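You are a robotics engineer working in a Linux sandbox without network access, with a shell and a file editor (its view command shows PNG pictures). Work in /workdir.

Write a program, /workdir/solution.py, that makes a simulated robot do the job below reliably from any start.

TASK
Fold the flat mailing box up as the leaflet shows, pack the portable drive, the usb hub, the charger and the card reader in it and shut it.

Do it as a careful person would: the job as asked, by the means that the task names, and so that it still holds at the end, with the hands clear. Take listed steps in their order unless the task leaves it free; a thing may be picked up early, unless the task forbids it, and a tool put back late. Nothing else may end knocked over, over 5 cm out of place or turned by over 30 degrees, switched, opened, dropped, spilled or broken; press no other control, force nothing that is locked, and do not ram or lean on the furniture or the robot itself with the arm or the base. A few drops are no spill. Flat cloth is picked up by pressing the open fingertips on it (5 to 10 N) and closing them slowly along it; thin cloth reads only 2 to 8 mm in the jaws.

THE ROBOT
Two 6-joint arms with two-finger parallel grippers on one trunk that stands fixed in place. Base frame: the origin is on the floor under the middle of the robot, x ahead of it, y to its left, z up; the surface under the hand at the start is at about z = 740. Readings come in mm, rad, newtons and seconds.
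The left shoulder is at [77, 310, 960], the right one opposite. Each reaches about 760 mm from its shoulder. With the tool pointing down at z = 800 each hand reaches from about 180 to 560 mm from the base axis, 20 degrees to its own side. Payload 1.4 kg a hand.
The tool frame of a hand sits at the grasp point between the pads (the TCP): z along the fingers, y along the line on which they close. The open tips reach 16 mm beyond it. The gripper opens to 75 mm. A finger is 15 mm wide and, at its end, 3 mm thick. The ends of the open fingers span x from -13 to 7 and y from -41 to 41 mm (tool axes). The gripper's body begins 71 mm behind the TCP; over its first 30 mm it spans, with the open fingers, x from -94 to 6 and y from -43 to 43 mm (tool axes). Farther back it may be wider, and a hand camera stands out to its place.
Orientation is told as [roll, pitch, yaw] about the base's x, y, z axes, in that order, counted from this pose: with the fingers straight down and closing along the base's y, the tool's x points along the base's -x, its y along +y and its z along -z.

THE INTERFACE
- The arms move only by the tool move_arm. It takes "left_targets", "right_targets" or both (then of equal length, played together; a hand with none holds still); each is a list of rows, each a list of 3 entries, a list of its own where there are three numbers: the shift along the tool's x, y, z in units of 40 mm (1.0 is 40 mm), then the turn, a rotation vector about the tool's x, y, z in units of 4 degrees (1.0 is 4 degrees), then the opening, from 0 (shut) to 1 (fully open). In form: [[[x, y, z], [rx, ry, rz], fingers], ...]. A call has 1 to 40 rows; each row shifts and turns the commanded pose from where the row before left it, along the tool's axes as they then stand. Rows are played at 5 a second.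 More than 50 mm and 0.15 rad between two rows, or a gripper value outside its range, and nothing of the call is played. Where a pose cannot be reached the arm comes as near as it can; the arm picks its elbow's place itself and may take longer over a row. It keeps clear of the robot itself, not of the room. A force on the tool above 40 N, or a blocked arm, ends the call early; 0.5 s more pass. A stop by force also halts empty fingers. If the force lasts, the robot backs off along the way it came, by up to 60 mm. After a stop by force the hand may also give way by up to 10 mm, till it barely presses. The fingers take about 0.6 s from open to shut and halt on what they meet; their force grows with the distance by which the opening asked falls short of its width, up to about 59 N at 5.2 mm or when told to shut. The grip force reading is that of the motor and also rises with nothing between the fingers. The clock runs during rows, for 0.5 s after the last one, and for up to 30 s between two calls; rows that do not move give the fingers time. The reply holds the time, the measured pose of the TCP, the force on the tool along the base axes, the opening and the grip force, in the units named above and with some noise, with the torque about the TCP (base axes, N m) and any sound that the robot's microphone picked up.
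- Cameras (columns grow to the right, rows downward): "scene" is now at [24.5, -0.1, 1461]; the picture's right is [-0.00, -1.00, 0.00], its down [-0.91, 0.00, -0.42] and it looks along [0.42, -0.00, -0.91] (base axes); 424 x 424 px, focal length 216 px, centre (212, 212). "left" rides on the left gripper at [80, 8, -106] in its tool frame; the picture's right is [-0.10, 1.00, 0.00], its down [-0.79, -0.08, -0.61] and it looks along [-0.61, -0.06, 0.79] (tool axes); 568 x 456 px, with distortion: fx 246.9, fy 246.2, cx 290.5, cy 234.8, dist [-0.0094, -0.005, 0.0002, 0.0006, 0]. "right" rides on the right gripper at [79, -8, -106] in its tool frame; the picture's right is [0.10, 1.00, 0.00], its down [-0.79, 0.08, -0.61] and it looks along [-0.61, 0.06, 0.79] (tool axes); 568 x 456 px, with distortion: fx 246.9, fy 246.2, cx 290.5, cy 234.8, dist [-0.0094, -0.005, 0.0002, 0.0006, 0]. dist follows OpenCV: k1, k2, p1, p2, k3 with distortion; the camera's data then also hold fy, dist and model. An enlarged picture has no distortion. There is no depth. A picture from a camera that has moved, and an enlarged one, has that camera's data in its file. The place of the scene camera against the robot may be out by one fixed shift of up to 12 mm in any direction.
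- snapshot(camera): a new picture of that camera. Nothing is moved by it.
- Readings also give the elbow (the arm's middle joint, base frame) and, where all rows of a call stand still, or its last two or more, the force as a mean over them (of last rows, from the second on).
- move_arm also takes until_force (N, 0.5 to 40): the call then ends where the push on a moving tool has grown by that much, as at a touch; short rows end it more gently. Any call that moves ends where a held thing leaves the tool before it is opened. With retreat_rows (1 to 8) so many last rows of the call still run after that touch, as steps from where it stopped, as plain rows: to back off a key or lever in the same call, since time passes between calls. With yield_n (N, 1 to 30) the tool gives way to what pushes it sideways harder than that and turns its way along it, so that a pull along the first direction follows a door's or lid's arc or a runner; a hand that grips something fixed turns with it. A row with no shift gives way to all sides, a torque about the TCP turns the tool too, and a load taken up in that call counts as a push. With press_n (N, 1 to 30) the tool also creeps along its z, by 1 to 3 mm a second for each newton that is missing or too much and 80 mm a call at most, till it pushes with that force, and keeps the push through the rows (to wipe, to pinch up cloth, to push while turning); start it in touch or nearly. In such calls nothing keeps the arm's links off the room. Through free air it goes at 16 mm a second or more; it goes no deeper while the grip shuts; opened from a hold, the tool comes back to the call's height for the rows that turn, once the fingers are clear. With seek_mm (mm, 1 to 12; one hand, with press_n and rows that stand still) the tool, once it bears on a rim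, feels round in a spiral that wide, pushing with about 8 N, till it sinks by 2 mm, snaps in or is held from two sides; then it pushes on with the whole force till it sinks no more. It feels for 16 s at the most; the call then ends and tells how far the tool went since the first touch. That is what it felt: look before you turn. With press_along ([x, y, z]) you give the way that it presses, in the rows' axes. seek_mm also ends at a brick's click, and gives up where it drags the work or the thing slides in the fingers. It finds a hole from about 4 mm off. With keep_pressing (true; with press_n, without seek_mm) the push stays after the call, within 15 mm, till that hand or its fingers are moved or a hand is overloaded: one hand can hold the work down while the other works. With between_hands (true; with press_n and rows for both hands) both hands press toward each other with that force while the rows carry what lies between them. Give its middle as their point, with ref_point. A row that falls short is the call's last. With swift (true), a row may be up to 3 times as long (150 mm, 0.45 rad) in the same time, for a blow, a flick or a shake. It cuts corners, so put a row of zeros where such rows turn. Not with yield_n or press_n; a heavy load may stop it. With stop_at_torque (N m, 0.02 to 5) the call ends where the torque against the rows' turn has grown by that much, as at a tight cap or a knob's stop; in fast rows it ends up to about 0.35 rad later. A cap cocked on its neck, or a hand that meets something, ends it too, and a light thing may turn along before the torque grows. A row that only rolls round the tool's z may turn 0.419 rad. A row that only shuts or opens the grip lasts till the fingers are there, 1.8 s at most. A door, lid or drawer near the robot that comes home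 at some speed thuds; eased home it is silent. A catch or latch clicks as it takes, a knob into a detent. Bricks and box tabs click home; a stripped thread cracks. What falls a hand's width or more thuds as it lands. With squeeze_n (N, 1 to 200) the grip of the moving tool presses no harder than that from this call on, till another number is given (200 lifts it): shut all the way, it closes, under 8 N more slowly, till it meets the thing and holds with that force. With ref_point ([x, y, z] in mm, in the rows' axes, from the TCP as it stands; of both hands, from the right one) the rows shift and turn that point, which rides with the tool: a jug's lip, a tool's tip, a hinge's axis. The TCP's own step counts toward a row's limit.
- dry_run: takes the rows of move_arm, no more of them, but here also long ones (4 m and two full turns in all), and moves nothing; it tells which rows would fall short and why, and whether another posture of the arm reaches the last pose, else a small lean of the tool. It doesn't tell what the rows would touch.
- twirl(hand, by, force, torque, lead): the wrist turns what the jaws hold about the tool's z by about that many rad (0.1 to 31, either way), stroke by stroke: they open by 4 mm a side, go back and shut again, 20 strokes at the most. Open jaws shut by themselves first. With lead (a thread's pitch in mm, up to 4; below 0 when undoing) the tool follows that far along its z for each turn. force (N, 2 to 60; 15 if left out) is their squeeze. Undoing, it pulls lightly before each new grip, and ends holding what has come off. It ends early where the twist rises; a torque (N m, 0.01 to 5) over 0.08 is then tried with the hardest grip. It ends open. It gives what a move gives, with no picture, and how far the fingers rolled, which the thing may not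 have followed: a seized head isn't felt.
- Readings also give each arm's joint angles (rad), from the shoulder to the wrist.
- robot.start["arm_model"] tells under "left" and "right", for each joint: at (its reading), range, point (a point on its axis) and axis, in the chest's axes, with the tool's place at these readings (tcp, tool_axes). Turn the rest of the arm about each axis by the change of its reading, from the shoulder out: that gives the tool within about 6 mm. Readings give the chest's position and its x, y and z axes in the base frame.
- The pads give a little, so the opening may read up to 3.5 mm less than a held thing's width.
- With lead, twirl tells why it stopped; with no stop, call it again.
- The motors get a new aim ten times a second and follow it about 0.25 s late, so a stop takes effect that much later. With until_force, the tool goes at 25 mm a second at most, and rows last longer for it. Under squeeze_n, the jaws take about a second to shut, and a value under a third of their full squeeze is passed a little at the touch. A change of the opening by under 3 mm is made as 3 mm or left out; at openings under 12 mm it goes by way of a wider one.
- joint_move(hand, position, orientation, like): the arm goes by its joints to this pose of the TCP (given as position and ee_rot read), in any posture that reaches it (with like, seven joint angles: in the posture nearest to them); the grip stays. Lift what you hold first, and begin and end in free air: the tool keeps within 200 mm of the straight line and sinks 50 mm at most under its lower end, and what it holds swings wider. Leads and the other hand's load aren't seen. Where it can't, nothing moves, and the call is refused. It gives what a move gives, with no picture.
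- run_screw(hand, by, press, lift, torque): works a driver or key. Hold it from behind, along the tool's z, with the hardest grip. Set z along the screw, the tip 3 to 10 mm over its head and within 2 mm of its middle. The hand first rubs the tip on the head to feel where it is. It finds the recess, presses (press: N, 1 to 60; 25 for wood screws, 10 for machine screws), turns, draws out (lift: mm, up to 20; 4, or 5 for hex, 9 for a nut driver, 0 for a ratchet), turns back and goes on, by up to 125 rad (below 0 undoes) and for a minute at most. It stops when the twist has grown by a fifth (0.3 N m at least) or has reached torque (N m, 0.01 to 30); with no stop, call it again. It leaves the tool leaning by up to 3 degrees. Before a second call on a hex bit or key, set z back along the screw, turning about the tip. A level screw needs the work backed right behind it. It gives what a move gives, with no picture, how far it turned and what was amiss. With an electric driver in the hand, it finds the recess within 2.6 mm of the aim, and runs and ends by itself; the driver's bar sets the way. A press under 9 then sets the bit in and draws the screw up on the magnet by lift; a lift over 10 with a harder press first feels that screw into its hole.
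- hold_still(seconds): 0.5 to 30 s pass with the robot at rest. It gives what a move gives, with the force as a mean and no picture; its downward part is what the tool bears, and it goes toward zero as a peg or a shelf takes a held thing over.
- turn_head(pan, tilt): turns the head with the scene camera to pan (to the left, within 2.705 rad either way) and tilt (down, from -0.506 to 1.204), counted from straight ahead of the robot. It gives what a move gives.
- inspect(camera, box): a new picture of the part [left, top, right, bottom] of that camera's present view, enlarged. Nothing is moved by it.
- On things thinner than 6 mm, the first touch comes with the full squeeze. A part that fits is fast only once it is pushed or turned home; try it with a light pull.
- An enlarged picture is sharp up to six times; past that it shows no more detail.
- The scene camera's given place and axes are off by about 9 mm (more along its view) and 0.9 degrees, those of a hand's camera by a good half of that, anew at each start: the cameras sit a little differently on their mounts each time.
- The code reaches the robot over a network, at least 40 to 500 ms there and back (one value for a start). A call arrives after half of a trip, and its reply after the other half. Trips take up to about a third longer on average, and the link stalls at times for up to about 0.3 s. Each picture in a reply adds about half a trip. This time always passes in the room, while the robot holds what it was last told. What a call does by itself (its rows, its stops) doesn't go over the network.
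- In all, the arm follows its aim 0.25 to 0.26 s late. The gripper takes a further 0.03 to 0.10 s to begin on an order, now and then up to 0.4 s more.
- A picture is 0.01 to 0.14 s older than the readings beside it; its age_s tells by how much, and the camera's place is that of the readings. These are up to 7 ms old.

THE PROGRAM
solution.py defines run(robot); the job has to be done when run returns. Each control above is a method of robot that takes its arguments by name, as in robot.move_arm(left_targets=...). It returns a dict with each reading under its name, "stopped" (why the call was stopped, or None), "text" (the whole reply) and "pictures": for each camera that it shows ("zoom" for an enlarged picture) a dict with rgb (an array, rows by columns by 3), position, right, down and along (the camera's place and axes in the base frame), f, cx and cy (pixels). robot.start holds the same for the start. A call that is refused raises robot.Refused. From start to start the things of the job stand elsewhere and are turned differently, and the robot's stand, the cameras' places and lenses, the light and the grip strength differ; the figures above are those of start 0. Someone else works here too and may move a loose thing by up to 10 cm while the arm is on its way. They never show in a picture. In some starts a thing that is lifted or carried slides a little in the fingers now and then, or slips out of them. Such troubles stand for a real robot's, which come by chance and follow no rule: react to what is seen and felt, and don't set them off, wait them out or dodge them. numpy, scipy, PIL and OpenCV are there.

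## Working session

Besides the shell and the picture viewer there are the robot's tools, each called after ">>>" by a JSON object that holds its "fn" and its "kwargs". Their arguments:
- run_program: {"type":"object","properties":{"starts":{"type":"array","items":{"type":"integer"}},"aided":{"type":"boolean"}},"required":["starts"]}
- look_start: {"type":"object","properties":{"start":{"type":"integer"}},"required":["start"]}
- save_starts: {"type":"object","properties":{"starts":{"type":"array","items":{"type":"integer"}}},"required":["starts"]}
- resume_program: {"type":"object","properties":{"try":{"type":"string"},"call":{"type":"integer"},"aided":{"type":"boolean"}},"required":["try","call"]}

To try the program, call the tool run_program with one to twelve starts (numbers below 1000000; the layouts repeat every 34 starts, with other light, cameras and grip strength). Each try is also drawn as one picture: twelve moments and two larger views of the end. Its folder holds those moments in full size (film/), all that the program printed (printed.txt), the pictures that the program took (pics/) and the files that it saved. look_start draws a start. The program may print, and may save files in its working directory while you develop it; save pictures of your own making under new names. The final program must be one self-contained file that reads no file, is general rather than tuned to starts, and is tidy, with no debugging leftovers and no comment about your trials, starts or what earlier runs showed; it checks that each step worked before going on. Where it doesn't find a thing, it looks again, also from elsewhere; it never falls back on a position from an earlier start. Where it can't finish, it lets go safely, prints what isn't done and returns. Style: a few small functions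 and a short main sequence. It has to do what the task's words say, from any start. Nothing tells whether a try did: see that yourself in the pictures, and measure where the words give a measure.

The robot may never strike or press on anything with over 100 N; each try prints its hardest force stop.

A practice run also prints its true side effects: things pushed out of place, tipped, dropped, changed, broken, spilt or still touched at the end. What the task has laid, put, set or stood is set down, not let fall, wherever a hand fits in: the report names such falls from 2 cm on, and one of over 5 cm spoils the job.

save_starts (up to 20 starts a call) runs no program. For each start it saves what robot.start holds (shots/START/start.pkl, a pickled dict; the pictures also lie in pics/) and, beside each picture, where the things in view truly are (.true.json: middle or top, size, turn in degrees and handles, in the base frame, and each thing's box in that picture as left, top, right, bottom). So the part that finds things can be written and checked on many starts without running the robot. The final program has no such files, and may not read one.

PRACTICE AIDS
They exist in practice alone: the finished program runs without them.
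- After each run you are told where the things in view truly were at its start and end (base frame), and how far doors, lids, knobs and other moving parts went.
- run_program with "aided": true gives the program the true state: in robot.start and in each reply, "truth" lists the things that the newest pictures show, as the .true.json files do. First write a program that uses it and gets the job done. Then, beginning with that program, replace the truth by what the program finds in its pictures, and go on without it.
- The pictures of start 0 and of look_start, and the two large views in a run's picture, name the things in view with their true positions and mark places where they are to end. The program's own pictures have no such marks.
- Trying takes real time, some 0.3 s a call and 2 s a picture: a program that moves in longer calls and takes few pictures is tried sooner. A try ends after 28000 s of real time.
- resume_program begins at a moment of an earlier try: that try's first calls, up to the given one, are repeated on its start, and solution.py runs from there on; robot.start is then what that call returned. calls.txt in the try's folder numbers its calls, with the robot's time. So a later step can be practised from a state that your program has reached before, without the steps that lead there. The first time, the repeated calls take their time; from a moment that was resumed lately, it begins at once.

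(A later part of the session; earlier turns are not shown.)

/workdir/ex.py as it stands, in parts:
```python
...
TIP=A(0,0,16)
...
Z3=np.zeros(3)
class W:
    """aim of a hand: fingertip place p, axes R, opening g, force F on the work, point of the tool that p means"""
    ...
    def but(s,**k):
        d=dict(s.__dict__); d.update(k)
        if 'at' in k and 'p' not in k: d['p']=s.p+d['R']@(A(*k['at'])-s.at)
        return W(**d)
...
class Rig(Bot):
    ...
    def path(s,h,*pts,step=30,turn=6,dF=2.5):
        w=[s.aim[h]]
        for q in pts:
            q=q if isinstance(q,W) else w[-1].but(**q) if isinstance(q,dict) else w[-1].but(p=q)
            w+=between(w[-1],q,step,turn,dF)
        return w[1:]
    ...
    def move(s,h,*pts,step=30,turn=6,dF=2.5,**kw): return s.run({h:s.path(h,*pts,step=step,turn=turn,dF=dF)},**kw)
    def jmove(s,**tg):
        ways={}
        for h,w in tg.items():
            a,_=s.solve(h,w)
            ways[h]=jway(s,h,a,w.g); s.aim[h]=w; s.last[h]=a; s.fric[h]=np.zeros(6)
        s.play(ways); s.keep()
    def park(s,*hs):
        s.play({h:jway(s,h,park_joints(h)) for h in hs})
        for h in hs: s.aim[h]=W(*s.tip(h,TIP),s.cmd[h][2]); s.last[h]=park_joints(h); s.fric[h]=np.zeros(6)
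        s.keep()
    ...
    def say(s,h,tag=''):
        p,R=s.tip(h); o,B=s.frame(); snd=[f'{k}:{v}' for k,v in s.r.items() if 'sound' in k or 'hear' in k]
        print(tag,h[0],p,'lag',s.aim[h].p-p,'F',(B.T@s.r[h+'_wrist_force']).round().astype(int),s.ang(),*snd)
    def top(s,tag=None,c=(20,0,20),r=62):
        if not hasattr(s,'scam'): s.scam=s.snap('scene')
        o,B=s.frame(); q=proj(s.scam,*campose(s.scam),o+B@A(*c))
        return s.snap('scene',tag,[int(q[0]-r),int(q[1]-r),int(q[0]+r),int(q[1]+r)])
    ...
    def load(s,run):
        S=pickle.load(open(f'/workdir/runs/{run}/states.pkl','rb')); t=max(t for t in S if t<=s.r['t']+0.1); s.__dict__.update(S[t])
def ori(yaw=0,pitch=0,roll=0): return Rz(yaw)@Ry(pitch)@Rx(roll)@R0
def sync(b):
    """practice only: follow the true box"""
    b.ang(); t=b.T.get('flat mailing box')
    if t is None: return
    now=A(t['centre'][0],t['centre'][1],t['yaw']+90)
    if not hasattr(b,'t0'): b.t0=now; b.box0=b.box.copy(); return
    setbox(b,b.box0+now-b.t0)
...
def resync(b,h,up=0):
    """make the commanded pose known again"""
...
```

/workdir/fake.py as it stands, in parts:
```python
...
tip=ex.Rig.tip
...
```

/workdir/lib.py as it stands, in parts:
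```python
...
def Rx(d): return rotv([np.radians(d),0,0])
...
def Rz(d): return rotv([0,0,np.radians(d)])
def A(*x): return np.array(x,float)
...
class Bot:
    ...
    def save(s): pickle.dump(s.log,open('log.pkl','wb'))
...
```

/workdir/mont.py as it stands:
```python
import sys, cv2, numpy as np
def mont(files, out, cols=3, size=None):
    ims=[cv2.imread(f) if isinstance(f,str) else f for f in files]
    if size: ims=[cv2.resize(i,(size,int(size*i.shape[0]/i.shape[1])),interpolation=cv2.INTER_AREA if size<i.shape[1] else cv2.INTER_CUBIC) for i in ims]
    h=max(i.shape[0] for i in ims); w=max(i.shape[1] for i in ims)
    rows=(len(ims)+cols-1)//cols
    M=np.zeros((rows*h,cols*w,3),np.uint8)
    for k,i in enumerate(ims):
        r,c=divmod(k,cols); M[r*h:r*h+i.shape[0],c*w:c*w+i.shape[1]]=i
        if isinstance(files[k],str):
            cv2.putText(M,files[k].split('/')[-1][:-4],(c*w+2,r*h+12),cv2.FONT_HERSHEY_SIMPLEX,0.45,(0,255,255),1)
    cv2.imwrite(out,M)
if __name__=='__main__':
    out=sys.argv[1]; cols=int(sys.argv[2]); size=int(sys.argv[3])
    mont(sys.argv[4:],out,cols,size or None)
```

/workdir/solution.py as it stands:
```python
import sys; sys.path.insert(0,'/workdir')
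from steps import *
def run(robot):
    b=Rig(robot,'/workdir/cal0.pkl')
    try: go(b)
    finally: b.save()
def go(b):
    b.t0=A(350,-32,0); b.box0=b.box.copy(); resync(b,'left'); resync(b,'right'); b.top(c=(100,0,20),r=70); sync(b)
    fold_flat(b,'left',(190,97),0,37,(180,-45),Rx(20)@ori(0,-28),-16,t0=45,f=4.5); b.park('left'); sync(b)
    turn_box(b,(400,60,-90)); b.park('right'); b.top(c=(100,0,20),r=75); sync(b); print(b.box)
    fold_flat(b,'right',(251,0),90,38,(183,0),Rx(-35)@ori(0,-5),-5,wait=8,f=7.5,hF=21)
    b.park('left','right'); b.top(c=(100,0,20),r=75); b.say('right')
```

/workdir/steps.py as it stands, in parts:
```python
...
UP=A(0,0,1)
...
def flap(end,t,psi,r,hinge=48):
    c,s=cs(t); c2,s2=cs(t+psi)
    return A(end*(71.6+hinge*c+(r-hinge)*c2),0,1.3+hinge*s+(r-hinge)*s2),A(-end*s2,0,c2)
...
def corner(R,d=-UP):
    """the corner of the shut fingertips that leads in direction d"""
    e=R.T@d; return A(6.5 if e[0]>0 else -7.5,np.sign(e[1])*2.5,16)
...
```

```bash
cd /workdir; cat cal.py; cat vis.py; cat runs/007_start0/solution.py
```

```text
from vis import *
TABLE=740.; THICK=2.6
SIGN={'left':1,'right':-1}; OTHER={'left':'right','right':'left'}
def grav(h,a):
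    p,R,pts,axes=fk(h,a,True)
    ms=[(1.4,(pts[1]+pts[2])/2,1),(1.0,(pts[2]+pts[3])/2,2),(0.45,(pts[3]+pts[4])/2,3),(0.4,pts[4]+R[:,2]*10,4),(0.75,p+R@A(-30,0,-95),5)]
    t=np.zeros(6)
    for m,c,j in ms:
        t[:j+1]+=(axes[:j+1]*np.cross(c-pts[:j+1],[0,0,-9.81*m])).sum(1)/1000
    return t
G0=A(0,10,5,0,0,0)
SIG=np.r_[[2,2,2,6,6,6],[30,30,30],[1,1,1],[5,5,6],[.8,.8,.8],[0.01,.15,.3,1,1,1]]
class Model:
    def __init__(s,h): s.h=h; s.x=np.zeros(24); s.mount0=None
    def true(s,a,x=None,g=None):
        x=s.x if x is None else x; g=grav(s.h,a) if g is None else g
        p,R=fk(s.h,a+np.radians(x[:6]+x[18:]*(g-G0)))
        W=rotv(np.radians(x[9:12])); c=A(400,0,750)
        return c+W@(p-c)+x[6:9],W@R
    def command(s,p,R):
        x=s.x; W=rotv(np.radians(x[9:12])); c=A(400,0,750)
        at,m=ik(s.h,c+W.T@(p-c-x[6:9]),W.T@R)
        a=at-np.radians(x[:6]+x[18:]*(grav(s.h,at)-G0))
        return a,(min((a-LO).min(),(HI-a).min(),a[2]-0.45) if m>-0.2 else m)
    def mount(s,x=None):
        x=s.x if x is None else x
        return s.mount0[0]+x[12:15],rotv(np.radians(x[15:18]))@s.mount0[1]
    def camera(s,a,x=None,g=None):
        p,R=s.true(a,x,g); c,Q=s.mount(x); return p+R@c,R@Q
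    def fit(s,views,tips):
        def f(x):
            r=[x/SIG]
            for v in views:
                r.append(((proj(v['pic'],*s.camera(v['a'],x,v['g']),v['X'])-v['q'])*v['n']).sum(1)*np.sqrt(10/len(v['X']))/0.7)
            if tips:
                r.append((proj(views[0]['pic'],*s.mount(x),A([6,-38.6,16],[6,38.6,16]))-np.median(tips,0)).ravel()/0.15)
            return np.concatenate(r)
        s.x=least_squares(f,s.x,x_scale=SIG,max_nfev=12).x
        return f(s.x)
def outline(box):
    P,N,_=blank_edges(); Rb=Rz(box[2]); return P@Rb.T+A(box[0],box[1],TABLE+THICK),N@Rb.T
def find_blank(pic):
    ch,lum=chroma(pic); cell=4
    x,y=np.meshgrid(np.arange(0,950,cell),np.arange(-550,550,cell),indexing='ij')
    q=proj(pic,*campose(pic),np.stack([x,y,0*x+TABLE],-1))
    C=look(ch,q); near=(x>250)&(x<700)&(abs(y)<330)
    table=np.nanpercentile(C[near],30)
    C=np.nan_to_num(np.clip((C-table)/0.1,0,1),nan=0).astype(np.float32)
    poly=np.r_[HALF,A(*HALF)[::-1]*[1,-1]]; best=(-1e9,)
    for yaw in range(-60,61,2):
        m=np.zeros((171,171),np.uint8); cv2.fillPoly(m,[np.int32(np.round((poly@Rz(yaw)[:2,:2].T)[:,::-1]/cell+85))],1)
        ring=cv2.dilate(m,np.ones((11,11)))-m; inner=m-cv2.erode(m,np.ones((11,11)))
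        S=cv2.filter2D(C,-1,np.float32(0.5*m/m.sum()+0.5*inner/inner.sum()-ring/ring.sum()),borderType=cv2.BORDER_CONSTANT)
        i=np.unravel_index(S.argmax(),S.shape); best=max(best,(S[i],x[i],y[i],yaw))
    return best[0],A(*best[1:])
def coarse(pic,c,R,X,N):
    """turn the camera so that the outline lies on the card's edges"""
    ch,lum=chroma(pic); ch=cv2.GaussianBlur(ch,(0,0),2); ch=np.where(cv2.erode(lum,np.ones((5,5)))>50,ch,np.nan); best=(-1,R)
    for roll in range(-9,10,3):
      for a in np.arange(-13,13.1,1.3):
        Qs=[R@rotv(np.radians([a,b,roll])) for b in np.arange(-13,13.1,1.3)]
        d=np.array([look(ch,proj(pic,c,Q,(X-9*N)[::3]))-look(ch,proj(pic,c,Q,(X+9*N)[::3])) for Q in Qs])
        sc=np.nansum(np.where(d<0.2,np.clip(d,-0.05,0.1),0),1)
        if sc.max()>best[0]: best=(sc.max(),Qs[sc.argmax()])
    return best[1]
def jway(b,h,a1,g=None,rate=0.075):
    a0,_=ik(h,*b.cmd[h][:2]); g=b.cmd[h][2] if g is None else g
    n=int(np.abs(a1-a0).max()/rate)+1
    while True:
        w=[(*fk(h,a0+(a1-a0)*k/n),g) for k in range(0,n+1)]
        if all(np.linalg.norm(u[0]-v[0])<45 and np.linalg.norm(logr(u[1].T@v[1]))<0.14 for u,v in zip(w,w[1:])): return w[1:]
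        n+=1
def park_joints(h): return ik(h,A(250,SIGN[h]*390,985),Rz(SIGN[h]*20)@R0)[0]
def view(b,M,h,box,first):
    pic=b.snap(h,tag='cal'); a=ik(h,*b.pose(h))[0]
    if M.mount0 is None: M.mount0=mount_of(pic,*b.pose(h))
    X,N=outline(box); c,R=M.camera(a)
    if first: R=coarse(pic,c,R,X,N)
    cam,ok,res,tgt,n=pnp(pic,c,R,X,N,(20,12,6,3))
    idx=np.nonzero(ok)[0][abs(res)<1.2]
    tips=[find_tip(pic,M.mount0,y) for y in (-39,39)]
    return dict(pic=pic,a=a,g=grav(h,a),X=X[idx],q=tgt[idx],n=n[idx],cam=cam,good=len(idx)>90 and len(idx)>0.8*ok.sum(),tips=None if tips[0] is None or tips[1] is None else np.array(tips))
def locate(b):
    b.play({h:jway(b,h,park_joints(h),1) for h in SIGN})
    b.robot.turn_head(pan=0,tilt=1.0)
    pic=b.snap('scene',tag='start'); sc,box=find_blank(pic)
    X,N=outline(box); q=proj(pic,*campose(pic),X); lo,hi=q.min(0),q.max(0); r=(hi-lo).max()/2+10; m=(lo+hi)/2
    z=b.snap('scene',tag='blank',box=[int(m[0]-r),int(m[1]-r),int(m[0]+r),int(m[1]+r)])
    c0,Q0=campose(z)
    (c,Q),ok,res,tgt,n=pnp(z,c0,Q0,X,N,(10,6,3))
    f=lambda x:((proj(z,c0,Q0,outline(x)[0][ok])-tgt[ok])*n[ok]).sum(1)
    box=least_squares(f,box,loss='cauchy').x
    (c,Q),ok,res,tgt,n=pnp(z,c0,Q0,*outline(box),(6,3))
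    print('blank',round(sc,2),box,ok.sum(),np.median(abs(res)).round(2),c-c0,np.degrees(logr(Q@Q0.T)))
    return box,(c-c0,Q@Q0.T)
from lib import *
from scipy.optimize import least_squares
from scipy.ndimage import map_coordinates
HALF=[(289,0),(289,82),(251,91.5),(251,98),(245,98),(231,134.5),(165,134.5),(152,127),(139,118),(129.5,109.5),(124,102),(123,98),(122,105),(122,135),(104,145),(69,145),(69,146.7),(-69,146.7),(-69,145),(-108,145),(-127.5,134),(-127.5,103.5),(-118,102.5),(-118,98.5),(-165,96),(-165,0)]
def samples(poly,step=4,minlen=9,skip=()):
    P=[];N=[];I=[]
    for i,(a,b) in enumerate(zip(poly[:-1],poly[1:])):
        a=A(*a);b=A(*b);L=np.linalg.norm(b-a)
        if L<minlen or i in skip: continue
        t=(b-a)/L
        for s in np.linspace(2.5,L-2.5,max(2,int(L/step))):
            P.append(a+t*s);N.append([t[1],-t[0]]);I.append(i)
    return np.array(P),np.array(N),np.array(I)
def blank_edges():
    P,N,I=samples(HALF)
    m=A(1,-1)
    P=np.r_[P,P*m];N=np.r_[N,N*m];I=np.r_[I,I]
    for sg in (1,-1):
        pass
    return np.c_[P,np.zeros(len(P))],np.c_[N,np.zeros(len(P))],I
def campose(pic):
    R=np.array([pic['right'],pic['down'],pic['along']],float).T
    U,_,Vt=np.linalg.svd(R); return np.array(pic['position'],float),U@Vt
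def proj(pic,c,R,X):
    d=(X-c)@R; z=np.maximum(d[...,2],1); x=d[...,0]/z; y=d[...,1]/z
    if 'dist' in pic:
        k1,k2,p1,p2,k3=pic['dist']; r2=np.minimum(x*x+y*y,4); s=1+k1*r2+k2*r2*r2+k3*r2**3
        x,y=x*s+2*p1*x*y+p2*(r2+2*x*x), y*s+p1*(r2+2*y*y)+2*p2*x*y
    return np.stack([pic['cx']+pic['f']*x-0.5,pic['cy']+pic.get('fy',pic['f'])*y-0.5],-1)
def chroma(pic):
    if 'ch' not in pic:
        im=cv2.GaussianBlur(pic['rgb'].astype(np.float32),(0,0),0.8)+1
        pic['ch']=np.log(im[...,0]/im[...,1]); pic['lum']=im.mean(2)
    return pic['ch'],pic['lum']
def look(img,q): return map_coordinates(img,[q[...,1],q[...,0]],order=1,mode='constant',cval=np.nan)
def find_edges(pic,q,n,rng,w=3):
    ch,lum=chroma(pic)
    t=np.arange(-rng-w-1,rng+w+1.01,0.5)
    tang=n[:,::-1]*[1,-1]
    pts=q[:,None]+n[:,None]*t[:,None]
    C=np.mean([look(ch,pts+tang[:,None]*k) for k in(-1.5,0,1.5)],0); L=look(lum,pts)
    k=int(2*w); ker=np.r_[-np.ones(k),0,np.ones(k)]/k
    from scipy.ndimage import convolve1d,minimum_filter1d,maximum_filter1d
    G=convolve1d(np.nan_to_num(C),ker,axis=1)
    L=np.nan_to_num(L)
    ok=minimum_filter1d(L,2*k+3,axis=1)>0.6*maximum_filter1d(L,2*k+3,axis=1)
    ok&=minimum_filter1d(L,2*k+3,axis=1)>45
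    G=np.where(ok&(np.abs(t)<=rng)&(G<0.2),G,0)
    j=np.argmax(G*(1-0.3*(t/rng)**2),1); r=np.arange(len(q)); g=G[r,j]
    j=np.clip(j,1,len(t)-2); a,b,c=G[r,j-1],G[r,j],G[r,j+1]
    sub=np.clip(0.5*(a-c)/np.minimum(a-2*b+c,-1e-9),-1,1)*((a>0)&(c>0))
    return t[j]+sub*0.5,g
def pnp(pic,c,R,X,N,sched=(30,20,10,5,3)):
    c0,Ra=c.copy(),R.copy(); x=np.zeros(6)
    cam=lambda x:(c0+x[:3],rotv(x[3:]/200)@Ra)
    for rng in sched:
        q=proj(pic,*cam(x),X); t=proj(pic,*cam(x),X+np.cross([0,0,1],N))-q
        n=t[:,::-1]*[1,-1]; n/=np.linalg.norm(n,axis=1)[:,None]+1e-9
        n*=np.sign(((proj(pic,*cam(x),X+N)-q)*n).sum(1))[:,None]
        d,g=find_edges(pic,q,n,rng); ok=g>0.055
        tgt=q+n*d[:,None]
        f=lambda x:np.r_[((proj(pic,*cam(x),X[ok])-tgt[ok])*n[ok]).sum(1),x/30]
        s=least_squares(f,x,loss='cauchy',f_scale=max(0.7,rng/5)); x=s.x
    res=f(x)[:-6]
    return cam(x),ok,res,tgt,n

def mount_of(pic,p,R):
    c,Rc=campose(pic); return R.T@(c-p),R.T@Rc
def find_tip(pic,mount,y):
    """pixel of the end of the finger whose middle is at tool y"""
    guess=proj(pic,*mount,A(6,y,16)); root=proj(pic,*mount,A(6,y+np.sign(y)*2.2,-8))
    d=(guess-root)/np.linalg.norm(guess-root); e=A(-d[1],d[0])
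    s,t=np.meshgrid(np.arange(-45,28,0.25),np.arange(-30,30,0.25),indexing='ij')
    img=look(cv2.GaussianBlur(pic['rgb'][...,0].astype(np.float32),(0,0),0.5),guess+s[...,None]*d+t[...,None]*e)
    dark,light=np.percentile(img[:40],15),np.median(img[-100:])
    if light<1.7*dark: return None
    n,lab=cv2.connectedComponents((img<(dark+light)/2).astype(np.uint8))
    k=np.bincount(lab[0],minlength=n)[1:]
    if not len(k) or k.max()==0: return None
    m=lab==k.argmax()+1
    w=m.sum(1); top=np.nonzero(w>=8)[0].max()
    if top>len(w)-8 or top<40 or w[top-20]>50 or w[top-39]>70: return None
    rows=slice(top-14,top-4)
    return guess+d*s[top,0]+e*t[rows][m[rows]].mean()
import sys; sys.path.insert(0,'/workdir')
from cal import *
def run(robot):
    b=Bot(robot)
    box,sc=locate(b)
    rng=np.random.default_rng(2); out={'box':box}
    for h in ('right','left'):
        M=Model(h); V=[]; sg=SIGN[h]; poses=[]
        X,N=outline(box)
        while len(poses)<22:
            k=len(poses)
            p=A(box[0],box[1],0)+Rz(box[2])@A(rng.uniform(-60,120),rng.uniform(-110,110),rng.uniform(820,880))
            R=Rz(rng.uniform(-110,110)-sg*30)@Ry(rng.uniform(-25,30))@Rx(rng.uniform(-30,30))@R0
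            a,m=ik(h,p,R); c=p+R@A(80,0,-106)
            if m<0.2 or c[0]<220 or p[0]<290: continue
            d=(X-c)@R@Ry(-37); vis=(d[:,2]>0)&(abs(d[:,1]/d[:,2])<1.0)&(d[:,0]/d[:,2]>-0.25)&(d[:,0]/d[:,2]<0.85)
            if vis.sum()<(230 if k==0 else 170): continue
            poses.append(a)
        poses=poses[:1]+sorted(poses[1:],key=lambda a:a[5])
        for k in (3,10,17):
            for s in (1,-1): poses+=[('via',poses[k]+s*0.05),poses[k]]
        for k,a in enumerate(poses):
            if isinstance(a,tuple): b.play({h:jway(b,h,a[1])}); continue
            w=jway(b,h,a); b.play({h:w+w[-1:]*2})
            v=view(b,M,h,box,len(V)<2); v['k']=k; v['acmd']=a
            if v['good']:
                V.append(v)
                if len(V)<5: M.fit(V,[v['tips'] for v in V if v['tips'] is not None])
            else: print('bad',k,len(v['X']))
        b.play({h:jway(b,h,park_joints(h))})
        out[h]=(V,M.mount0)
    pickle.dump(out,open('cal.pkl','wb'))
```

```bash
cd /workdir; cat fake.py coll.py last.sh pr.sh; ls runs/052_start0 runs/052_start0/pics | head -40; tail -30 runs/052_start0/printed.txt; ls start0 start0/pics
```

```text
"""offline stand-in for the robot: checks that every aim of solution.py can be reached"""
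import sys,pickle,runpy,numpy as np
from lib import *
class Fake:
    class Refused(Exception): pass
    def __init__(s):
        s.start=pickle.load(open('shots/0/start.pkl','rb')); s.r=dict(s.start); s.P={h:list(readpose(s.r,h)) for h in ('left','right')}; s.t=0
    def move_arm(s,**k):
        r=dict(s.r); r['text']='t:'; r['stopped']=None
        for h in s.P:
            for d,w,g in k.get(h+'_targets',[]):
                p,R=s.P[h]; assert np.linalg.norm(d)*40<=50 and np.radians(np.linalg.norm(w)*4)<=0.15,(d,w)
                s.P[h]=[p+R@A(*d)*40,R@rotv(np.radians(A(*w)*4))]; r[h+'_opening']=75*g
            r[h+'_position']=s.P[h][0]; r[h+'_ee_rot']=Rot.from_matrix(s.P[h][1]@R0).as_euler('xyz')
        s.t+=0.8+0.2*max(len(v) for n,v in k.items() if n.endswith('targets')); s.r=r; return r
    def __getattr__(s,n): return lambda **k:dict(s.r,pictures=dict(s.start['pictures'],zoom=s.start['pictures']['scene']))
import ex; ex.Rig.say=lambda *a:0; ex.Rig.save=lambda *a:0
import steps; steps.resync=lambda *a:0
tip=ex.Rig.tip
ex.Rig.tip=lambda s,h,at=None:(s.aim[h].p,s.aim[h].R) if at is None else tip(s,h,at)
f=Fake(); runpy.run_path('solution.py')['run'](f); print('ok',f.t)
from cal import *
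def chain(a,b,r,n): return [(*(A(*a)+(A(*b)-A(*a))*k),r) for k in np.linspace(0,1,n)]
HAND=np.array(chain((-44,0,-166),(-44,0,-105),36,4)+chain((-20,-25,-86),(-20,25,-86),24,3)+chain((-72,-25,-86),(-72,25,-86),24,3)+chain((0,0,-150),(70,0,-115),13,5)+[(82,0,-108,26)]+chain((0,0,10),(-30,0,-55),10,4))
def balls(h,a):
    p,R,pts,ax=fk(h,a,True)
    return np.r_[np.c_[p+HAND[:,:3]@R.T,HAND[:,3]],chain(pts[2],pts[3],42,8),chain(pts[3],pts[4],48,3)]
def gap(al,ar,who=False):
    L,R=balls('left',al),balls('right',ar); D=np.linalg.norm(L[:,None,:3]-R[:,:3],axis=2)-L[:,None,3]-R[:,3]
    return (D.min(),np.unravel_index(D.argmin(),D.shape)) if who else D.min()
if __name__=='__main__':
    import sys
    for run in sys.argv[1:]:
        log,ml=pickle.load(open(f'runs/{run}_start0/log.pkl','rb')); cur={}; out=[]
        for h in SIGN:
            if log: cur[h]=ik(h,*readpose(log[0]['read'],h))[0]
        for h,ac,am,F,T in ml:
            cur[h]=am
            if len(cur)==2: g,w=gap(cur['left'],cur['right'],True); out.append(f'{g:.0f}({w[0]},{w[1]})')
        print(run,' '.join(out))
#!/bin/bash
# last.sh [cols size] : montage of the newest run's pictures
d=$(ls -d runs/* | tail -1); python3 mont.py tmp/a.png ${1:-4} ${2:-400} $(ls $d/pics/*.png | grep -v /000_ | tail -n ${3:-16}); echo $d; head -n ${4:-0} $d/printed.txt
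#!/bin/bash
d=$(ls -d runs/* | tail -1); sed -n ${1:-1},${2:-200}p $d/printed.txt | sed 's/[LR][BF]E=[0-9]* //g; s/[LR]S=[0-9]* //g; s/[IF]W=[0-9]* //g; s/WT=[0-9]* //'
runs/052_start0:
calls.txt
film
film.png
log.pkl
pics
printed.txt
solution.py
states.pkl

runs/052_start0/pics:
334_zoom.json
334_zoom.png
337_scene.json
337_scene.png
338_zoom.json
338_zoom.png
362_zoom.json
362_zoom.png
381_zoom.json
381_zoom.png
hold r [171.2 -50.3   2.4] lag [ 8.8  5.3 -0.4] F [-3 -2  8] BW=12 LBE=92 LLW=56 LS=92 RBE=92 RLW=100 RS=89 | 349,-28,757 y-3 t12
hold r [169.1 -51.6  -0.7] lag [10.9  6.6  2.7] F [-2 -2 19] BW=12 LBE=92 LLW=56 LS=92 RBE=92 RLW=100 RS=89 | 349,-28,757 y-3 t13
th46 r24 f4.5 l [188.9 107.7  18.5] lag [1.1 3.8 0.6] F [-2  1 -1] BW=12 LBE=92 LLW=60 LS=92 RBE=92 RLW=100 RS=89 | 349,-28,757 y-3 t13
th84 r33 f4.5 l [191.3  93.6  34. ] lag [-1.3  8.1 -8.4] F [-1  3 -2] BW=12 LBE=92 LLW=94 LS=92 RBE=92 RFE=90 RLW=100 RS=89 | 349,-28,757 y-3 t13
th112 r37 f3.5 l [194.3  76.   35.5] lag [-4.3  8.2 -7.7] F [-1  3  3] BW=12 LBE=92 LLW=117 LS=92 RBE=92 RFE=90 RLW=100 RS=89 | 349,-28,757 y-3 t13
th129 r37 f3.5 l [195.8  67.5  30.3] lag [-5.8  6.  -8.2] F [-1  2  4] BW=12 LBE=92 LLW=132 LS=92 RBE=92 RFE=90 RLW=100 RS=89 | 349,-28,757 y-3 t13
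th146 r36 f3.5 l [196.   62.3  21.4] lag [-6.   6.8 -5.3] F [0 0 3] BW=12 LBE=92 LLW=149 LS=92 RBE=92 RFE=90 RLW=100 RS=89 | 349,-28,757 y-3 t13
over l [189.9  65.9   5.9] lag [ 0.1 -0.5  1.1] F [-4  1 24] BW=12 LBE=92 LLW=172 LS=92 RBE=92 RFE=90 RLW=100 RS=89 | 349,-28,757 y-3 t13
held l [189.9  66.1   5.8] lag [ 0.1 -0.7  1.2] F [-4  2 24] BW=12 LBE=92 LLW=172 LS=92 RBE=92 RFE=90 RLW=100 RS=89 | 349,-28,757 y-3 t13
rel l [188.9 101.9  67.6] lag [ 1.1 -1.5  2.4] F [-2  1  0] BW=12 LBE=92 LLW=100 LS=92 RBE=92 RFE=90 RLW=100 RS=89 | 349,-28,757 y-3 t13
free r [180.7 -44.6  72.8] lag [-0.7 -0.4 -2.8] F [ 0  0 -1] BW=13 LBE=92 LLW=100 LS=92 RBE=92 RLW=100 RS=89 | 348,-28,741 y-2 t0
grip 8.7 r [-69.  -17.1  25.7] lag [1.  2.1 2.3] F [ 0 -1  1] BW=13 FW=90 IW=89 LBE=92 LS=92 RBE=92 RFE=90 RS=89 WT=92 | 348,-28,742 y-2 t0
turned r [-68.  -15.7  26.3] lag [-0.   0.7  1.7] F [ 4 -2  0] BW=13 FW=90 IW=89 LBE=92 LS=92 RBE=92 RFE=90 RS=89 WT=92 | 378,60,743 y-90 t1
free r [-67.3 -14.2  77.1] lag [-0.7 -0.8  0.9] F [0 0 0] BW=13 FW=89 IW=89 LBE=92 LS=92 RBE=92 RFE=90 RS=89 WT=90 | 379,60,741 y-90 t0
[400.   59.8 -89.8]
under r [281.2  -1.    6.4] lag [0.8 1.  1.6] F [ 0  2 -1] BW=13 LBE=92 LLW=100 LS=92 RBE=92 RLW=100 RS=89 WT=90 | 379,60,741 y-90 t0
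hold l [179.8  -4.8   3.8] lag [ 3.2  4.8 -1.8] F [-2 -2  4] BW=13 IW=89 LBE=92 LLW=100 LS=92 L=4 LF=8 RBE=92 RLW=100 RS=89 | 379,57,757 y-90 t13
hold l [176.1  -3.9  -2.1] lag [6.9 3.9 4.1] F [-4 -3 24] BW=13 IW=89 LBE=92 LLW=100 LS=92 LF=21 RBE=92 RLW=100 RS=89 | 379,57,757 y-90 t13
th10 r36 f7.5 r [279.9  -1.2   7.5] lag [2.1 1.2 0.5] F [ 2 -1 -4] BW=13 IW=89 LBE=92 LLW=100 LS=92 LF=21 RBE=92 RLW=100 RS=89 | 379,57,757 y-90 t13
th49 r30 f7.5 r [260.5  -0.4  23.9] lag [ 5.   0.4 -9.5] F [ 6  1 -2] BW=13 IW=89 LBE=92 LLW=100 LS=92 LF=65 RBE=92 RLW=100 RS=89 | 379,57,757 y-90 t13
th64 r28 f5.0 r [254.7   0.2  26.1] lag [-1.2 -0.2  0.9] F [ 6  2 -2] BW=13 IW=89 LBE=92 LLW=100 LS=92 LF=81 RBE=92 RLW=100 RS=89 | 379,57,757 y-90 t13
th78 r26 f4.9 r [247.9   0.2  27. ] lag [-1.5 -0.2  2. ] F [ 6  0 -2] BW=13 IW=89 LBE=92 LLW=100 LS=92 LF=97 RBE=92 RLW=100 RS=89 | 379,57,757 y-90 t13
th104 r33 f4.9 r [234.3   1.2  33.8] lag [ 5.1 -1.2 -4.6] F [ 4 -1  0] BW=13 IW=89 LBE=92 LLW=100 LS=92 LF=119 RBE=92 RLW=100 RS=89 | 379,57,757 y-90 t13
th124 r32 f3.7 r [226.3   1.4  27.6] lag [ 2.8 -1.4 -2.5] F [ 2 -1  3] BW=13 IW=89 LBE=92 LLW=100 LS=92 LF=136 RBE=92 RLW=100 RS=89 | 379,57,757 y-90 t13
th146 r30 f3.5 r [219.9   1.2  18.1] lag [ 2.8 -1.2  0.5] F [ 2 -1  3] BW=13 IW=89 LBE=92 LLW=100 LS=92 LF=154 RBE=92 RLW=100 RS=89 | 379,57,757 y-90 t13
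over r [220.8  -0.5   5.6] lag [-2.7  0.5  1.4] F [ 2  0 25] BW=13 IW=89 LBE=92 LLW=100 LS=92 LF=172 RBE=92 RLW=100 RS=89 | 379,57,757 y-90 t13
held r [220.8  -0.5   5.6] lag [-2.6  0.5  1.4] F [ 1  0 25] BW=13 IW=89 LBE=92 LLW=100 LS=92 LF=172 RBE=92 RLW=100 RS=89 | 379,57,757 y-90 t13
rel r [254.3  -1.   69.3] lag [-0.2  1.   0.7] F [1 0 0] BW=13 IW=89 LBE=92 LLW=100 LS=92 LF=103 RBE=92 RLW=100 RS=89 | 379,57,757 y-90 t13
free l [182.9   1.3  72.8] lag [ 0.1 -1.3 -2.8] F [0 0 0] BW=13 LBE=92 LLW=100 LS=92 LF=103 RBE=92 RLW=100 RS=89 WT=90 | 379,58,741 y-90 t0
 r [ 446.4 -128.1  225.6] lag [0. 0. 0.] F [1 0 0] LF=103 RFE=90 RLW=100 WT=90 | 379,58,741 y-90 t0
start0:
pics

start0/pics:
000_left.json
000_left.png
000_right.json
000_right.png
000_scene.json
000_scene.png
```

View /workdir/runs/052_start0/pics/381_zoom.png

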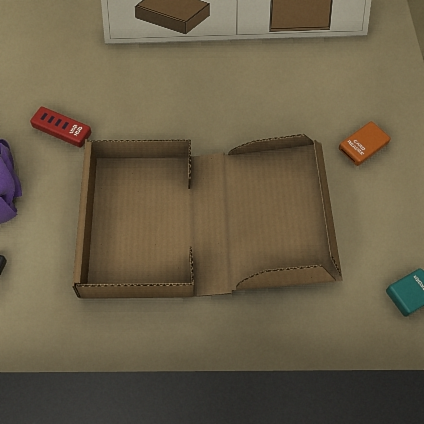

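View /workdir/runs/052_start0/film.png

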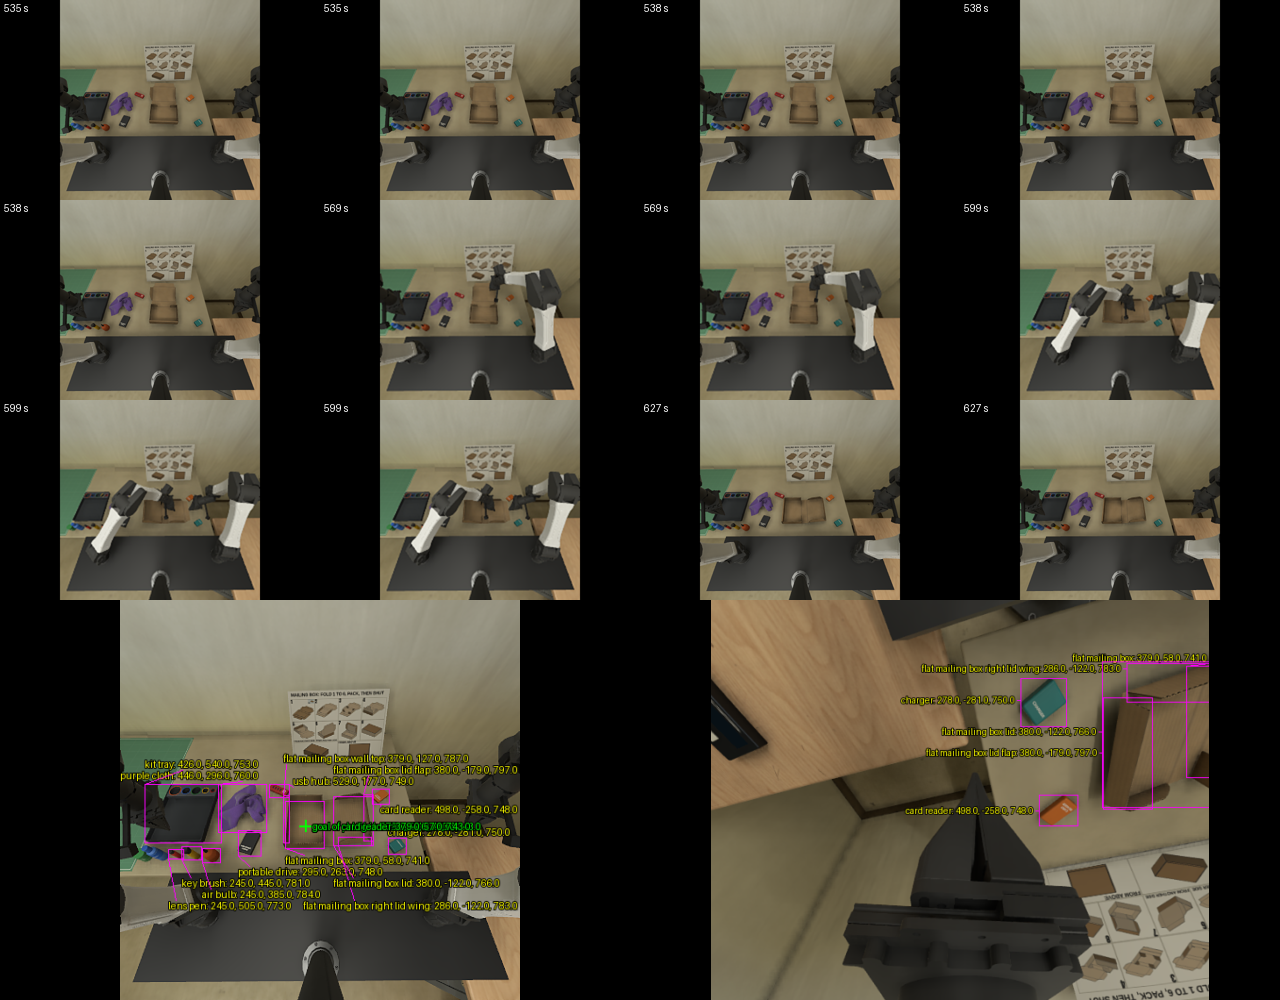

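```bash
cd /workdir; cat >> steps.py <<'E'
def shut(b,r=118):
    h,o='right','left'; Q=Rz(90)
    hR=Q@Rx(-35)@ori(0,-5); H=W((-68,0,75),hR,0,at=corner(hR))
    def st(t,f,back=0,rad=0):
        a=min(t,90)-np.interp(t,[0,20,80,98],[0,6,6,0])*(t<98); a=np.interp(t,[0,20,98],[0,14,90]); psi=t-a
        p,T=flap(1,a,psi,45.3+r,45.3); E=A(T[2],0,-T[0])
        return W(p-(1.3+back)*T,Q@Rx(np.interp(t,[120,170],[45,15]))@ori(0,-5),0,f*T-rad*E,at=(3,0,16))
    w=W((262,0,8),st(0,0).R,0,at=(3,0,16))
    b.jmove(left=H,right=w.but(p=w.p+70*UP)); b.move(o,H.p-20*UP,dict(p=H.p-28*UP,F=-10*UP),step=10,dF=4); b.say(o,'hold')
    b.move(h,w,A(228,0,8),step=15); b.say(h,'under')
    for t in (30,50,70,90,110,125,140):
        b.move(h,*[st(k,np.interp(k,[85,100],[2,2.8]),np.interp(k,[0,45,70],[10,5,0])) for k in (t-10,t)],step=10); b.say(h,t)
    b.top(c=(30,0,60),r=70)
    b.move(o,dict(F=Z3),H.p+A(-20,0,0),H.p+A(-70,0,20),dF=5); b.say(o,'free')
    for t in (150,158,164,170,175,180):
        b.move(h,*[st(k,3,0,0.5) for k in (t-3,t)],step=6); b.say(h,t)
    b.top(c=(0,0,40),r=50)
    b.move(h,st(180,20),dF=3); b.say(h,'press'); b.r=b.robot.hold_still(seconds=2); b.say(h,'held')
    b.move(h,st(180,0),st(180,0,40),dF=4,step=10); b.say(h,'rel')
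E
cat > solution.py <<'E'
import sys; sys.path.insert(0,'/workdir')
from steps import *
def run(robot):
    b=Rig(robot,'/workdir/cal0.pkl')
    try: go(b)
    finally: b.save()
def go(b):
    b.t0=A(350,-32,0); b.box0=b.box.copy(); resync(b,'left'); resync(b,'right'); b.top(c=(100,0,20),r=70); sync(b)
    if abs(b.box[2])<45: b.box=A(400,58,-90); b.aim={h:W(*b.tip(h,TIP),0) for h in SIGN}
    shut(b)
    b.park('left','right'); b.top(c=(0,0,40),r=50); b.say('right')
    b.r=b.robot.hold_still(seconds=10); b.top(c=(0,0,40),r=50); b.say('right')
E
python3 fake.py
```

```text
ok 41.60000000000001
```

>>> {"fn": "resume_program", "kwargs": {"try": "052_start0", "call": 322, "aided": true}}

```text
start 0: the program ran to its end; ended at 684 s after 30 calls; force stops 0; side effects: none; picture: runs/053_start0/film.png
truly, at the start (base frame, mm): flat mailing box middle [350.0, -32.0, 741.0], turned -90.0 degrees; portable drive middle [295.0, 263.0, 748.0], turned -107.0 degrees; flat mailing box inside top [352.0, -32.0, 743.0], turned -90.0 degrees; usb hub middle [529.0, 177.0, 749.0], turned -27.0 degrees; charger middle [278.0, -281.0, 750.0], turned 28.0 degrees; card reader middle [498.0, -258.0, 748.0], turned -143.0 degrees; key brush middle [245.0, 445.0, 781.0], turned -90.0 degrees; lens pen middle [245.0, 505.0, 773.0], turned -90.0 degrees; flat mailing box right side middle [350.0, -156.0, 741.0], turned to 0.0 degrees (shut 90.0, open 0.0); flat mailing box right front ear middle [253.0, -156.0, 741.0], turned to -0.0 degrees (shut 90.0, open 0.0); air bulb middle [245.0, 385.0, 784.0], turned -90.0 degrees; flat mailing box front wall middle [256.0, -32.0, 741.0], turned to -0.0 degrees (shut 90.0, open 0.0); flat mailing box wall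 top middle [230.0, -32.0, 741.0], turned to -0.0 degrees (shut 90.0, open 0.0); flat mailing box inner wall middle [205.0, -32.0, 741.0], turned to 0.0 degrees (shut 90.0, open 0.0); flat mailing box right back ear middle [444.0, -156.0, 741.0], turned to 0.0 degrees (shut 90.0, open 0.0); flat mailing box back wall middle [445.0, -32.0, 741.0], turned to -0.0 degrees (shut 90.0, open 0.0)
truly, at the end (base frame, mm): flat mailing box middle [381.0, 63.0, 741.0], turned -180.0 degrees; portable drive middle [295.0, 263.0, 748.0], turned -107.0 degrees; flat mailing box inside top [381.0, 61.0, 743.0], turned -180.0 degrees; usb hub middle [529.0, 177.0, 749.0], turned -27.0 degrees; charger middle [278.0, -281.0, 750.0], turned 28.0 degrees; card reader middle [498.0, -258.0, 748.0], turned -143.0 degrees; key brush middle [245.0, 445.0, 781.0], turned -90.0 degrees; air bulb middle [245.0, 385.0, 784.0], turned -90.0 degrees; lens pen middle [245.0, 505.0, 773.0], turned -90.0 degrees; purple cloth middle [446.0, 296.0, 760.0], its own corners [[392.0, 222.0, 742.0], [460.0, 269.0, 741.0], [571.0, 291.0, 741.0], [341.0, 377.0, 741.0]], 31% lying open; kit tray middle [426.0, 540.0, 753.0], turned -90.0 degrees; flat mailing box wall top middle [381.0, 131.0, 787.0], turned to 90.2 degrees (shut 90.0, open 0.0); flat mailing box front wall middle [381.0, 135.0, 764.0], turned to 89.4 degrees (shut 90.0, open 0.0); flat mailing box inner wall middle [381.0, 127.0, 764.0], turned to 88.9 degrees (shut 90.0, open 0.0); flat mailing box right side middle [280.0, 63.0, 764.0], turned to 89.6 degrees (shut 90.0, open 0.0); flat mailing box lid flap middle [381.0, 20.0, 894.0], turned to 102.9 degrees (shut 90.0, open 0.0)
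truly, parts that move: flat mailing box right side turns from 90 (shut) to 0 (open) degrees: 0 at the start, 0 to 89.6 on the way, 89.6 at the end; flat mailing box right front ear turns from 90 (shut) to 0 (open) degrees: -0 at the start, -0 to 90 on the way, 89.6 at the end; flat mailing box front wall turns from 90 (shut) to 0 (open) degrees: -0 at the start, -0 to 90.6 on the way, 89.4 at the end; flat mailing box wall top turns from 90 (shut) to 0 (open) degrees: -0 at the start, -0 to 91.9 on the way, 90.2 at the end; flat mailing box inner wall turns from 90 (shut) to 0 (open) degrees: 0 at the start, 0 to 88.9 on the way, 88.9 at the end; flat mailing box right back ear turns from 90 (shut) to 0 (open) degrees: 0 at the start, 0 to 91.9 on the way, 91.8 at the end; flat mailing box back wall turns from 90 (shut) to 0 (open) degrees: -0 at the start, -0 to 90.6 on the way, 85.3 at the end; flat mailing box left side turns from 90 (shut) to 0 (open) degrees: 91.6 at the start, 91.5 to 91.6 on the way, 91.5 at the end
 [ 4.8 -0.5 -6.7] F [ 1  1 -1] FW=91 IW=89 LLW=100 LS=92 L=4 LF=103 RFE=90 RLW=100 RS=89 WT=90 | 379,58,742 y-90 t0
70 r [128.5  -0.6 155.3] lag [ 5.4  0.6 -3.3] F [ 1  0 -1] FW=91 IW=89 LLW=100 LS=92 L=7 LF=103 RFE=90 RLW=100 RS=89 WT=90 | 379,58,742 y-90 t0
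90 r [ 74.6  -1.4 166.1] lag [ 4.5  1.4 -1.9] F [ 2 -2  1] FW=90 IW=89 LLW=100 LS=92 L=8 LF=103 RFE=90 RLW=100 RS=89 WT=90 | 379,58,742 y-90 t0
110 r [ 29.   -2.2 158.3] lag [ 3.4  2.2 -0.3] F [ 2 -2 -1] FW=91 IW=89 LLW=100 LS=92 L=20 LF=103 RFE=90 RLW=100 RS=89 WT=90 | 379,58,742 y-90 t0
125 r [  1.6  -2.  141.8] lag [3.4 2.  2.2] F [ 2 -1  1] FW=90 IW=89 LLW=100 LS=92 L=36 LF=103 RFE=90 RLW=100 RS=89 WT=90 | 379,58,742 y-90 t0
140 r [-20.3  -2.1 120.8] lag [2.3 2.1 2.6] F [ 2 -2  2] FW=90 IW=89 LLW=100 LS=92 L=50 LF=103 RFE=90 RLW=100 RS=89 WT=90 | 379,58,741 y-90 t0
free l [-139.7    0.    93.9] lag [ 1.7 -0.   1.1] F [-1  0 -2] BW=91 FW=89 IW=89 LLW=100 L=50 LF=103 RFE=90 RLW=100 WT=90 | 379,58,741 y-90 t0
150 r [-31.6  -2.1 102.2] lag [1.6 2.1 4.5] F [ 2 -2  1] BW=91 FW=89 IW=89 LLW=100 L=61 LF=103 RFE=90 RLW=100 RS=89 WT=90 | 379,58,741 y-90 t0
158 r [-37.3  -2.1  87.5] lag [-0.1  2.1  4.5] F [ 2 -1  1] BW=91 FW=89 IW=89 LLW=100 L=69 LF=103 RFE=90 RLW=100 RS=89 WT=90 | 379,58,741 y-90 t0
164 r [-40.6  -2.2  75.1] lag [-0.9  2.2  5.2] F [0 0 1] BW=91 FW=89 IW=89 LLW=100 L=76 LF=103 RFE=90 RLW=100 RS=89 WT=90 | 379,58,741 y-90 t0
170 r [-41.9  -2.6  61.8] lag [-2.5  2.6  6.6] F [ 2 -1  1] BW=91 FW=89 IW=89 LLW=100 L=82 LF=103 RFE=90 RLW=100 RS=89 WT=90 | 379,58,741 y-90 t0
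175 r [-40.4  -3.7  46. ] lag [-5.5  3.7 12.2] F [1 0 1] BW=91 FW=89 IW=89 LLW=100 L=91 LF=103 RFE=90 RLW=100 RS=89 WT=90 | 378,57,741 y-90 t0
180 r [-40.   -3.7  41.6] lag [-6.4  3.7  6.3] F [0 0 3] BW=91 FW=89 IW=89 LLW=100 L=93 LF=103 RFE=90 RLW=100 RS=90 WT=90 | 378,57,741 y-90 t0
press r [-37.8  -4.6  37.9] lag [-8.6  4.6 10. ] F [ 0  2 20] BW=91 FW=89 IW=89 LLW=100 L=93 LF=103 RFE=90 RLW=100 RS=90 WT=90 | 378,57,741 y-90 t0
held r [-37.8  -4.9  37.6] lag [-8.6  4.9 10.3] F [-1  1 20] BW=91 FW=89 IW=89 LLW=100 L=93 LF=104 RFE=90 RLW=100 RS=90 WT=90 | 378,57,741 y-90 t0
rel r [-44.9  -0.8  85.8] lag [-1.5  0.8  2.1] F [0 0 0] BW=85 FW=89 IW=89 LLW=100 LS=92 L=77 LF=103 RFE=90 RLW=100 WT=90 | 379,64,741 y270 t0
 r [ 445.2 -125.9  230.5] lag [0. 0. 0.] F [-1  0 -1] FW=89 IW=89 RFE=90 RS=90 WT=90 | 381,63,741 y-90 t0
 r [ 445.  -127.3  230.6] lag [ 0.2  1.5 -0.1] F [ 0 -1  0] FW=89 IW=89 RFE=90 RS=90 WT=90 | 381,63,741 y-90 t0
```

```bash
cd /workdir; ./last.sh 3 424 6; head -12 runs/053_start0/printed.txt; python3 -c "
import pickle
l,m=pickle.load(open('runs/053_start0/log.pkl','rb'))
for k,v in l[-1]['truth'].items(): print(k,{a:b for a,b in v.items() if a not in('box','name')})
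"
```

```text
runs/053_start0
resync left [ 0.3 -0.2  0.1] [-0.  -0.  -0.1]
resync right [ 0.5  0.4 -0.3] [-0.1 -0.2  0. ]
hold l [-71.8  -1.6  47.3] lag [ 3.8  1.6 -0.3] F [-4 -1 14] FW=91 IW=89 LLW=100 LS=92 LF=103 RFE=90 RLW=100 RS=89 WT=90 | 379,58,741 y-90 t0
under r [226.9  -1.7   7.1] lag [1.1 1.7 0.9] F [ 0  1 -1] FW=91 IW=89 LLW=100 LS=92 LF=103 RFE=90 RLW=100 RS=89 WT=90 | 379,58,741 y-90 t0
30 r [215.7   1.1  77.7] lag [ 3.5 -1.1 -6. ] F [ 0  0 -2] FW=91 IW=89 LLW=100 LS=92 L=1 LF=103 RFE=90 RLW=100 RS=89 WT=90 | 379,58,741 y-90 t0
50 r [179.7   0.5 126. ] lag [ 4.8 -0.5 -6.7] F [ 1  1 -1] FW=91 IW=89 LLW=100 LS=92 L=4 LF=103 RFE=90 RLW=100 RS=89 WT=90 | 379,58,742 y-90 t0
70 r [128.5  -0.6 155.3] lag [ 5.4  0.6 -3.3] F [ 1  0 -1] FW=91 IW=89 LLW=100 LS=92 L=7 LF=103 RFE=90 RLW=100 RS=89 WT=90 | 379,58,742 y-90 t0
90 r [ 74.6  -1.4 166.1] lag [ 4.5  1.4 -1.9] F [ 2 -2  1] FW=90 IW=89 LLW=100 LS=92 L=8 LF=103 RFE=90 RLW=100 RS=89 WT=90 | 379,58,742 y-90 t0
110 r [ 29.   -2.2 158.3] lag [ 3.4  2.2 -0.3] F [ 2 -2 -1] FW=91 IW=89 LLW=100 LS=92 L=20 LF=103 RFE=90 RLW=100 RS=89 WT=90 | 379,58,742 y-90 t0
125 r [  1.6  -2.  141.8] lag [3.4 2.  2.2] F [ 2 -1  1] FW=90 IW=89 LLW=100 LS=92 L=36 LF=103 RFE=90 RLW=100 RS=89 WT=90 | 379,58,742 y-90 t0
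140 r [-20.3  -2.1 120.8] lag [2.3 2.1 2.6] F [ 2 -2  2] FW=90 IW=89 LLW=100 LS=92 L=50 LF=103 RFE=90 RLW=100 RS=89 WT=90 | 379,58,741 y-90 t0
free l [-139.7    0.    93.9] lag [ 1.7 -0.   1.1] F [-1  0 -2] BW=91 FW=89 IW=89 LLW=100 L=50 LF=103 RFE=90 RLW=100 WT=90 | 379,58,741 y-90 t0
flat mailing box {'centre': [381.0, 63.0, 741.0], 'size': [203.0, 143.0, 3.0], 'yaw': -180.0, 'tilt': 0, 'foot_top_z': [740.0, 743.0]}
portable drive {'centre': [295.0, 263.0, 748.0], 'size': [54.0, 84.0, 17.0], 'yaw': -107.0, 'tilt': 0, 'foot_top_z': [740.0, 757.0]}
inside {'top': [381.0, 61.0, 743.0], 'size': [176.0, 106.0], 'yaw': -180.0}
usb hub {'centre': [529.0, 177.0, 749.0], 'size': [32.0, 86.0, 18.0], 'yaw': -27.0, 'tilt': 0, 'foot_top_z': [740.0, 758.0]}
charger {'centre': [278.0, -281.0, 750.0], 'size': [40.0, 52.0, 20.0], 'yaw': 28.0, 'tilt': 0, 'foot_top_z': [740.0, 760.0]}
card reader {'centre': [498.0, -258.0, 748.0], 'size': [40.0, 66.0, 16.0], 'yaw': -143.0, 'tilt': 0, 'foot_top_z': [740.0, 756.0]}
key brush {'centre': [245.0, 445.0, 781.0], 'size': [24.0, 24.0, 83.0], 'yaw': -90.0, 'tilt': 0, 'foot_top_z': [740.0, 823.0]}
air bulb {'centre': [245.0, 385.0, 784.0], 'size': [42.0, 42.0, 88.0], 'yaw': -90.0, 'tilt': 0, 'foot_top_z': [740.0, 828.0]}
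lens pen {'centre': [245.0, 505.0, 773.0], 'size': [16.0, 16.0, 66.0], 'yaw': -90.0, 'tilt': 0, 'foot_top_z': [740.0, 806.0]}
purple cloth {'centre': [446.0, 296.0, 760.0], 'corners': [[392.0, 222.0, 742.0], [571.0, 291.0, 741.0], [445.0, 407.0, 742.0], [341.0, 377.0, 741.0]], 'top_z': 803.0, 'own_corners': [[392.0, 222.0, 742.0], [460.0, 269.0, 741.0], [571.0, 291.0, 741.0], [341.0, 377.0, 741.0]], 'lies_open': 0.31}
kit tray {'centre': [426.0, 540.0, 753.0], 'size': [210.0, 258.0, 26.0], 'yaw': -90.0, 'tilt': 0, 'foot_top_z': [740.0, 766.0]}
right front ear {'centre': [308.0, 131.0, 764.0], 'handles': [[330.0, 131.0, 760.0]], 'moves': 'turns', 'axis': [0.01, 0.0, -1.0], 'pivot': [280.0, 131.0, 765.0], 'now': 89.6, 'shut_open': [90.0, 0.0]}
wall top {'centre': [381.0, 131.0, 787.0], 'moves': 'turns', 'axis': [1.0, 0.0, 0.0], 'pivot': [381.0, 135.0, 786.0], 'now': 90.2, 'shut_open': [90.0, 0.0]}
front wall {'centre': [381.0, 135.0, 764.0], 'moves': 'turns', 'axis': [1.0, 0.0, 0.0], 'pivot': [381.0, 134.0, 741.0], 'now': 89.4, 'shut_open': [90.0, 0.0]}
inner wall {'centre': [381.0, 127.0, 764.0], 'handles': [[381.0, 127.0, 750.0]], 'moves': 'turns', 'axis': [1.0, 0.0, 0.0], 'pivot': [381.0, 128.0, 787.0], 'now': 88.9, 'shut_open': [90.0, 0.0]}
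right side {'centre': [280.0, 63.0, 764.0], 'moves': 'turns', 'axis': [0.0, 1.0, 0.0], 'pivot': [280.0, 63.0, 741.0], 'now': 89.6, 'shut_open': [90.0, 0.0]}
```

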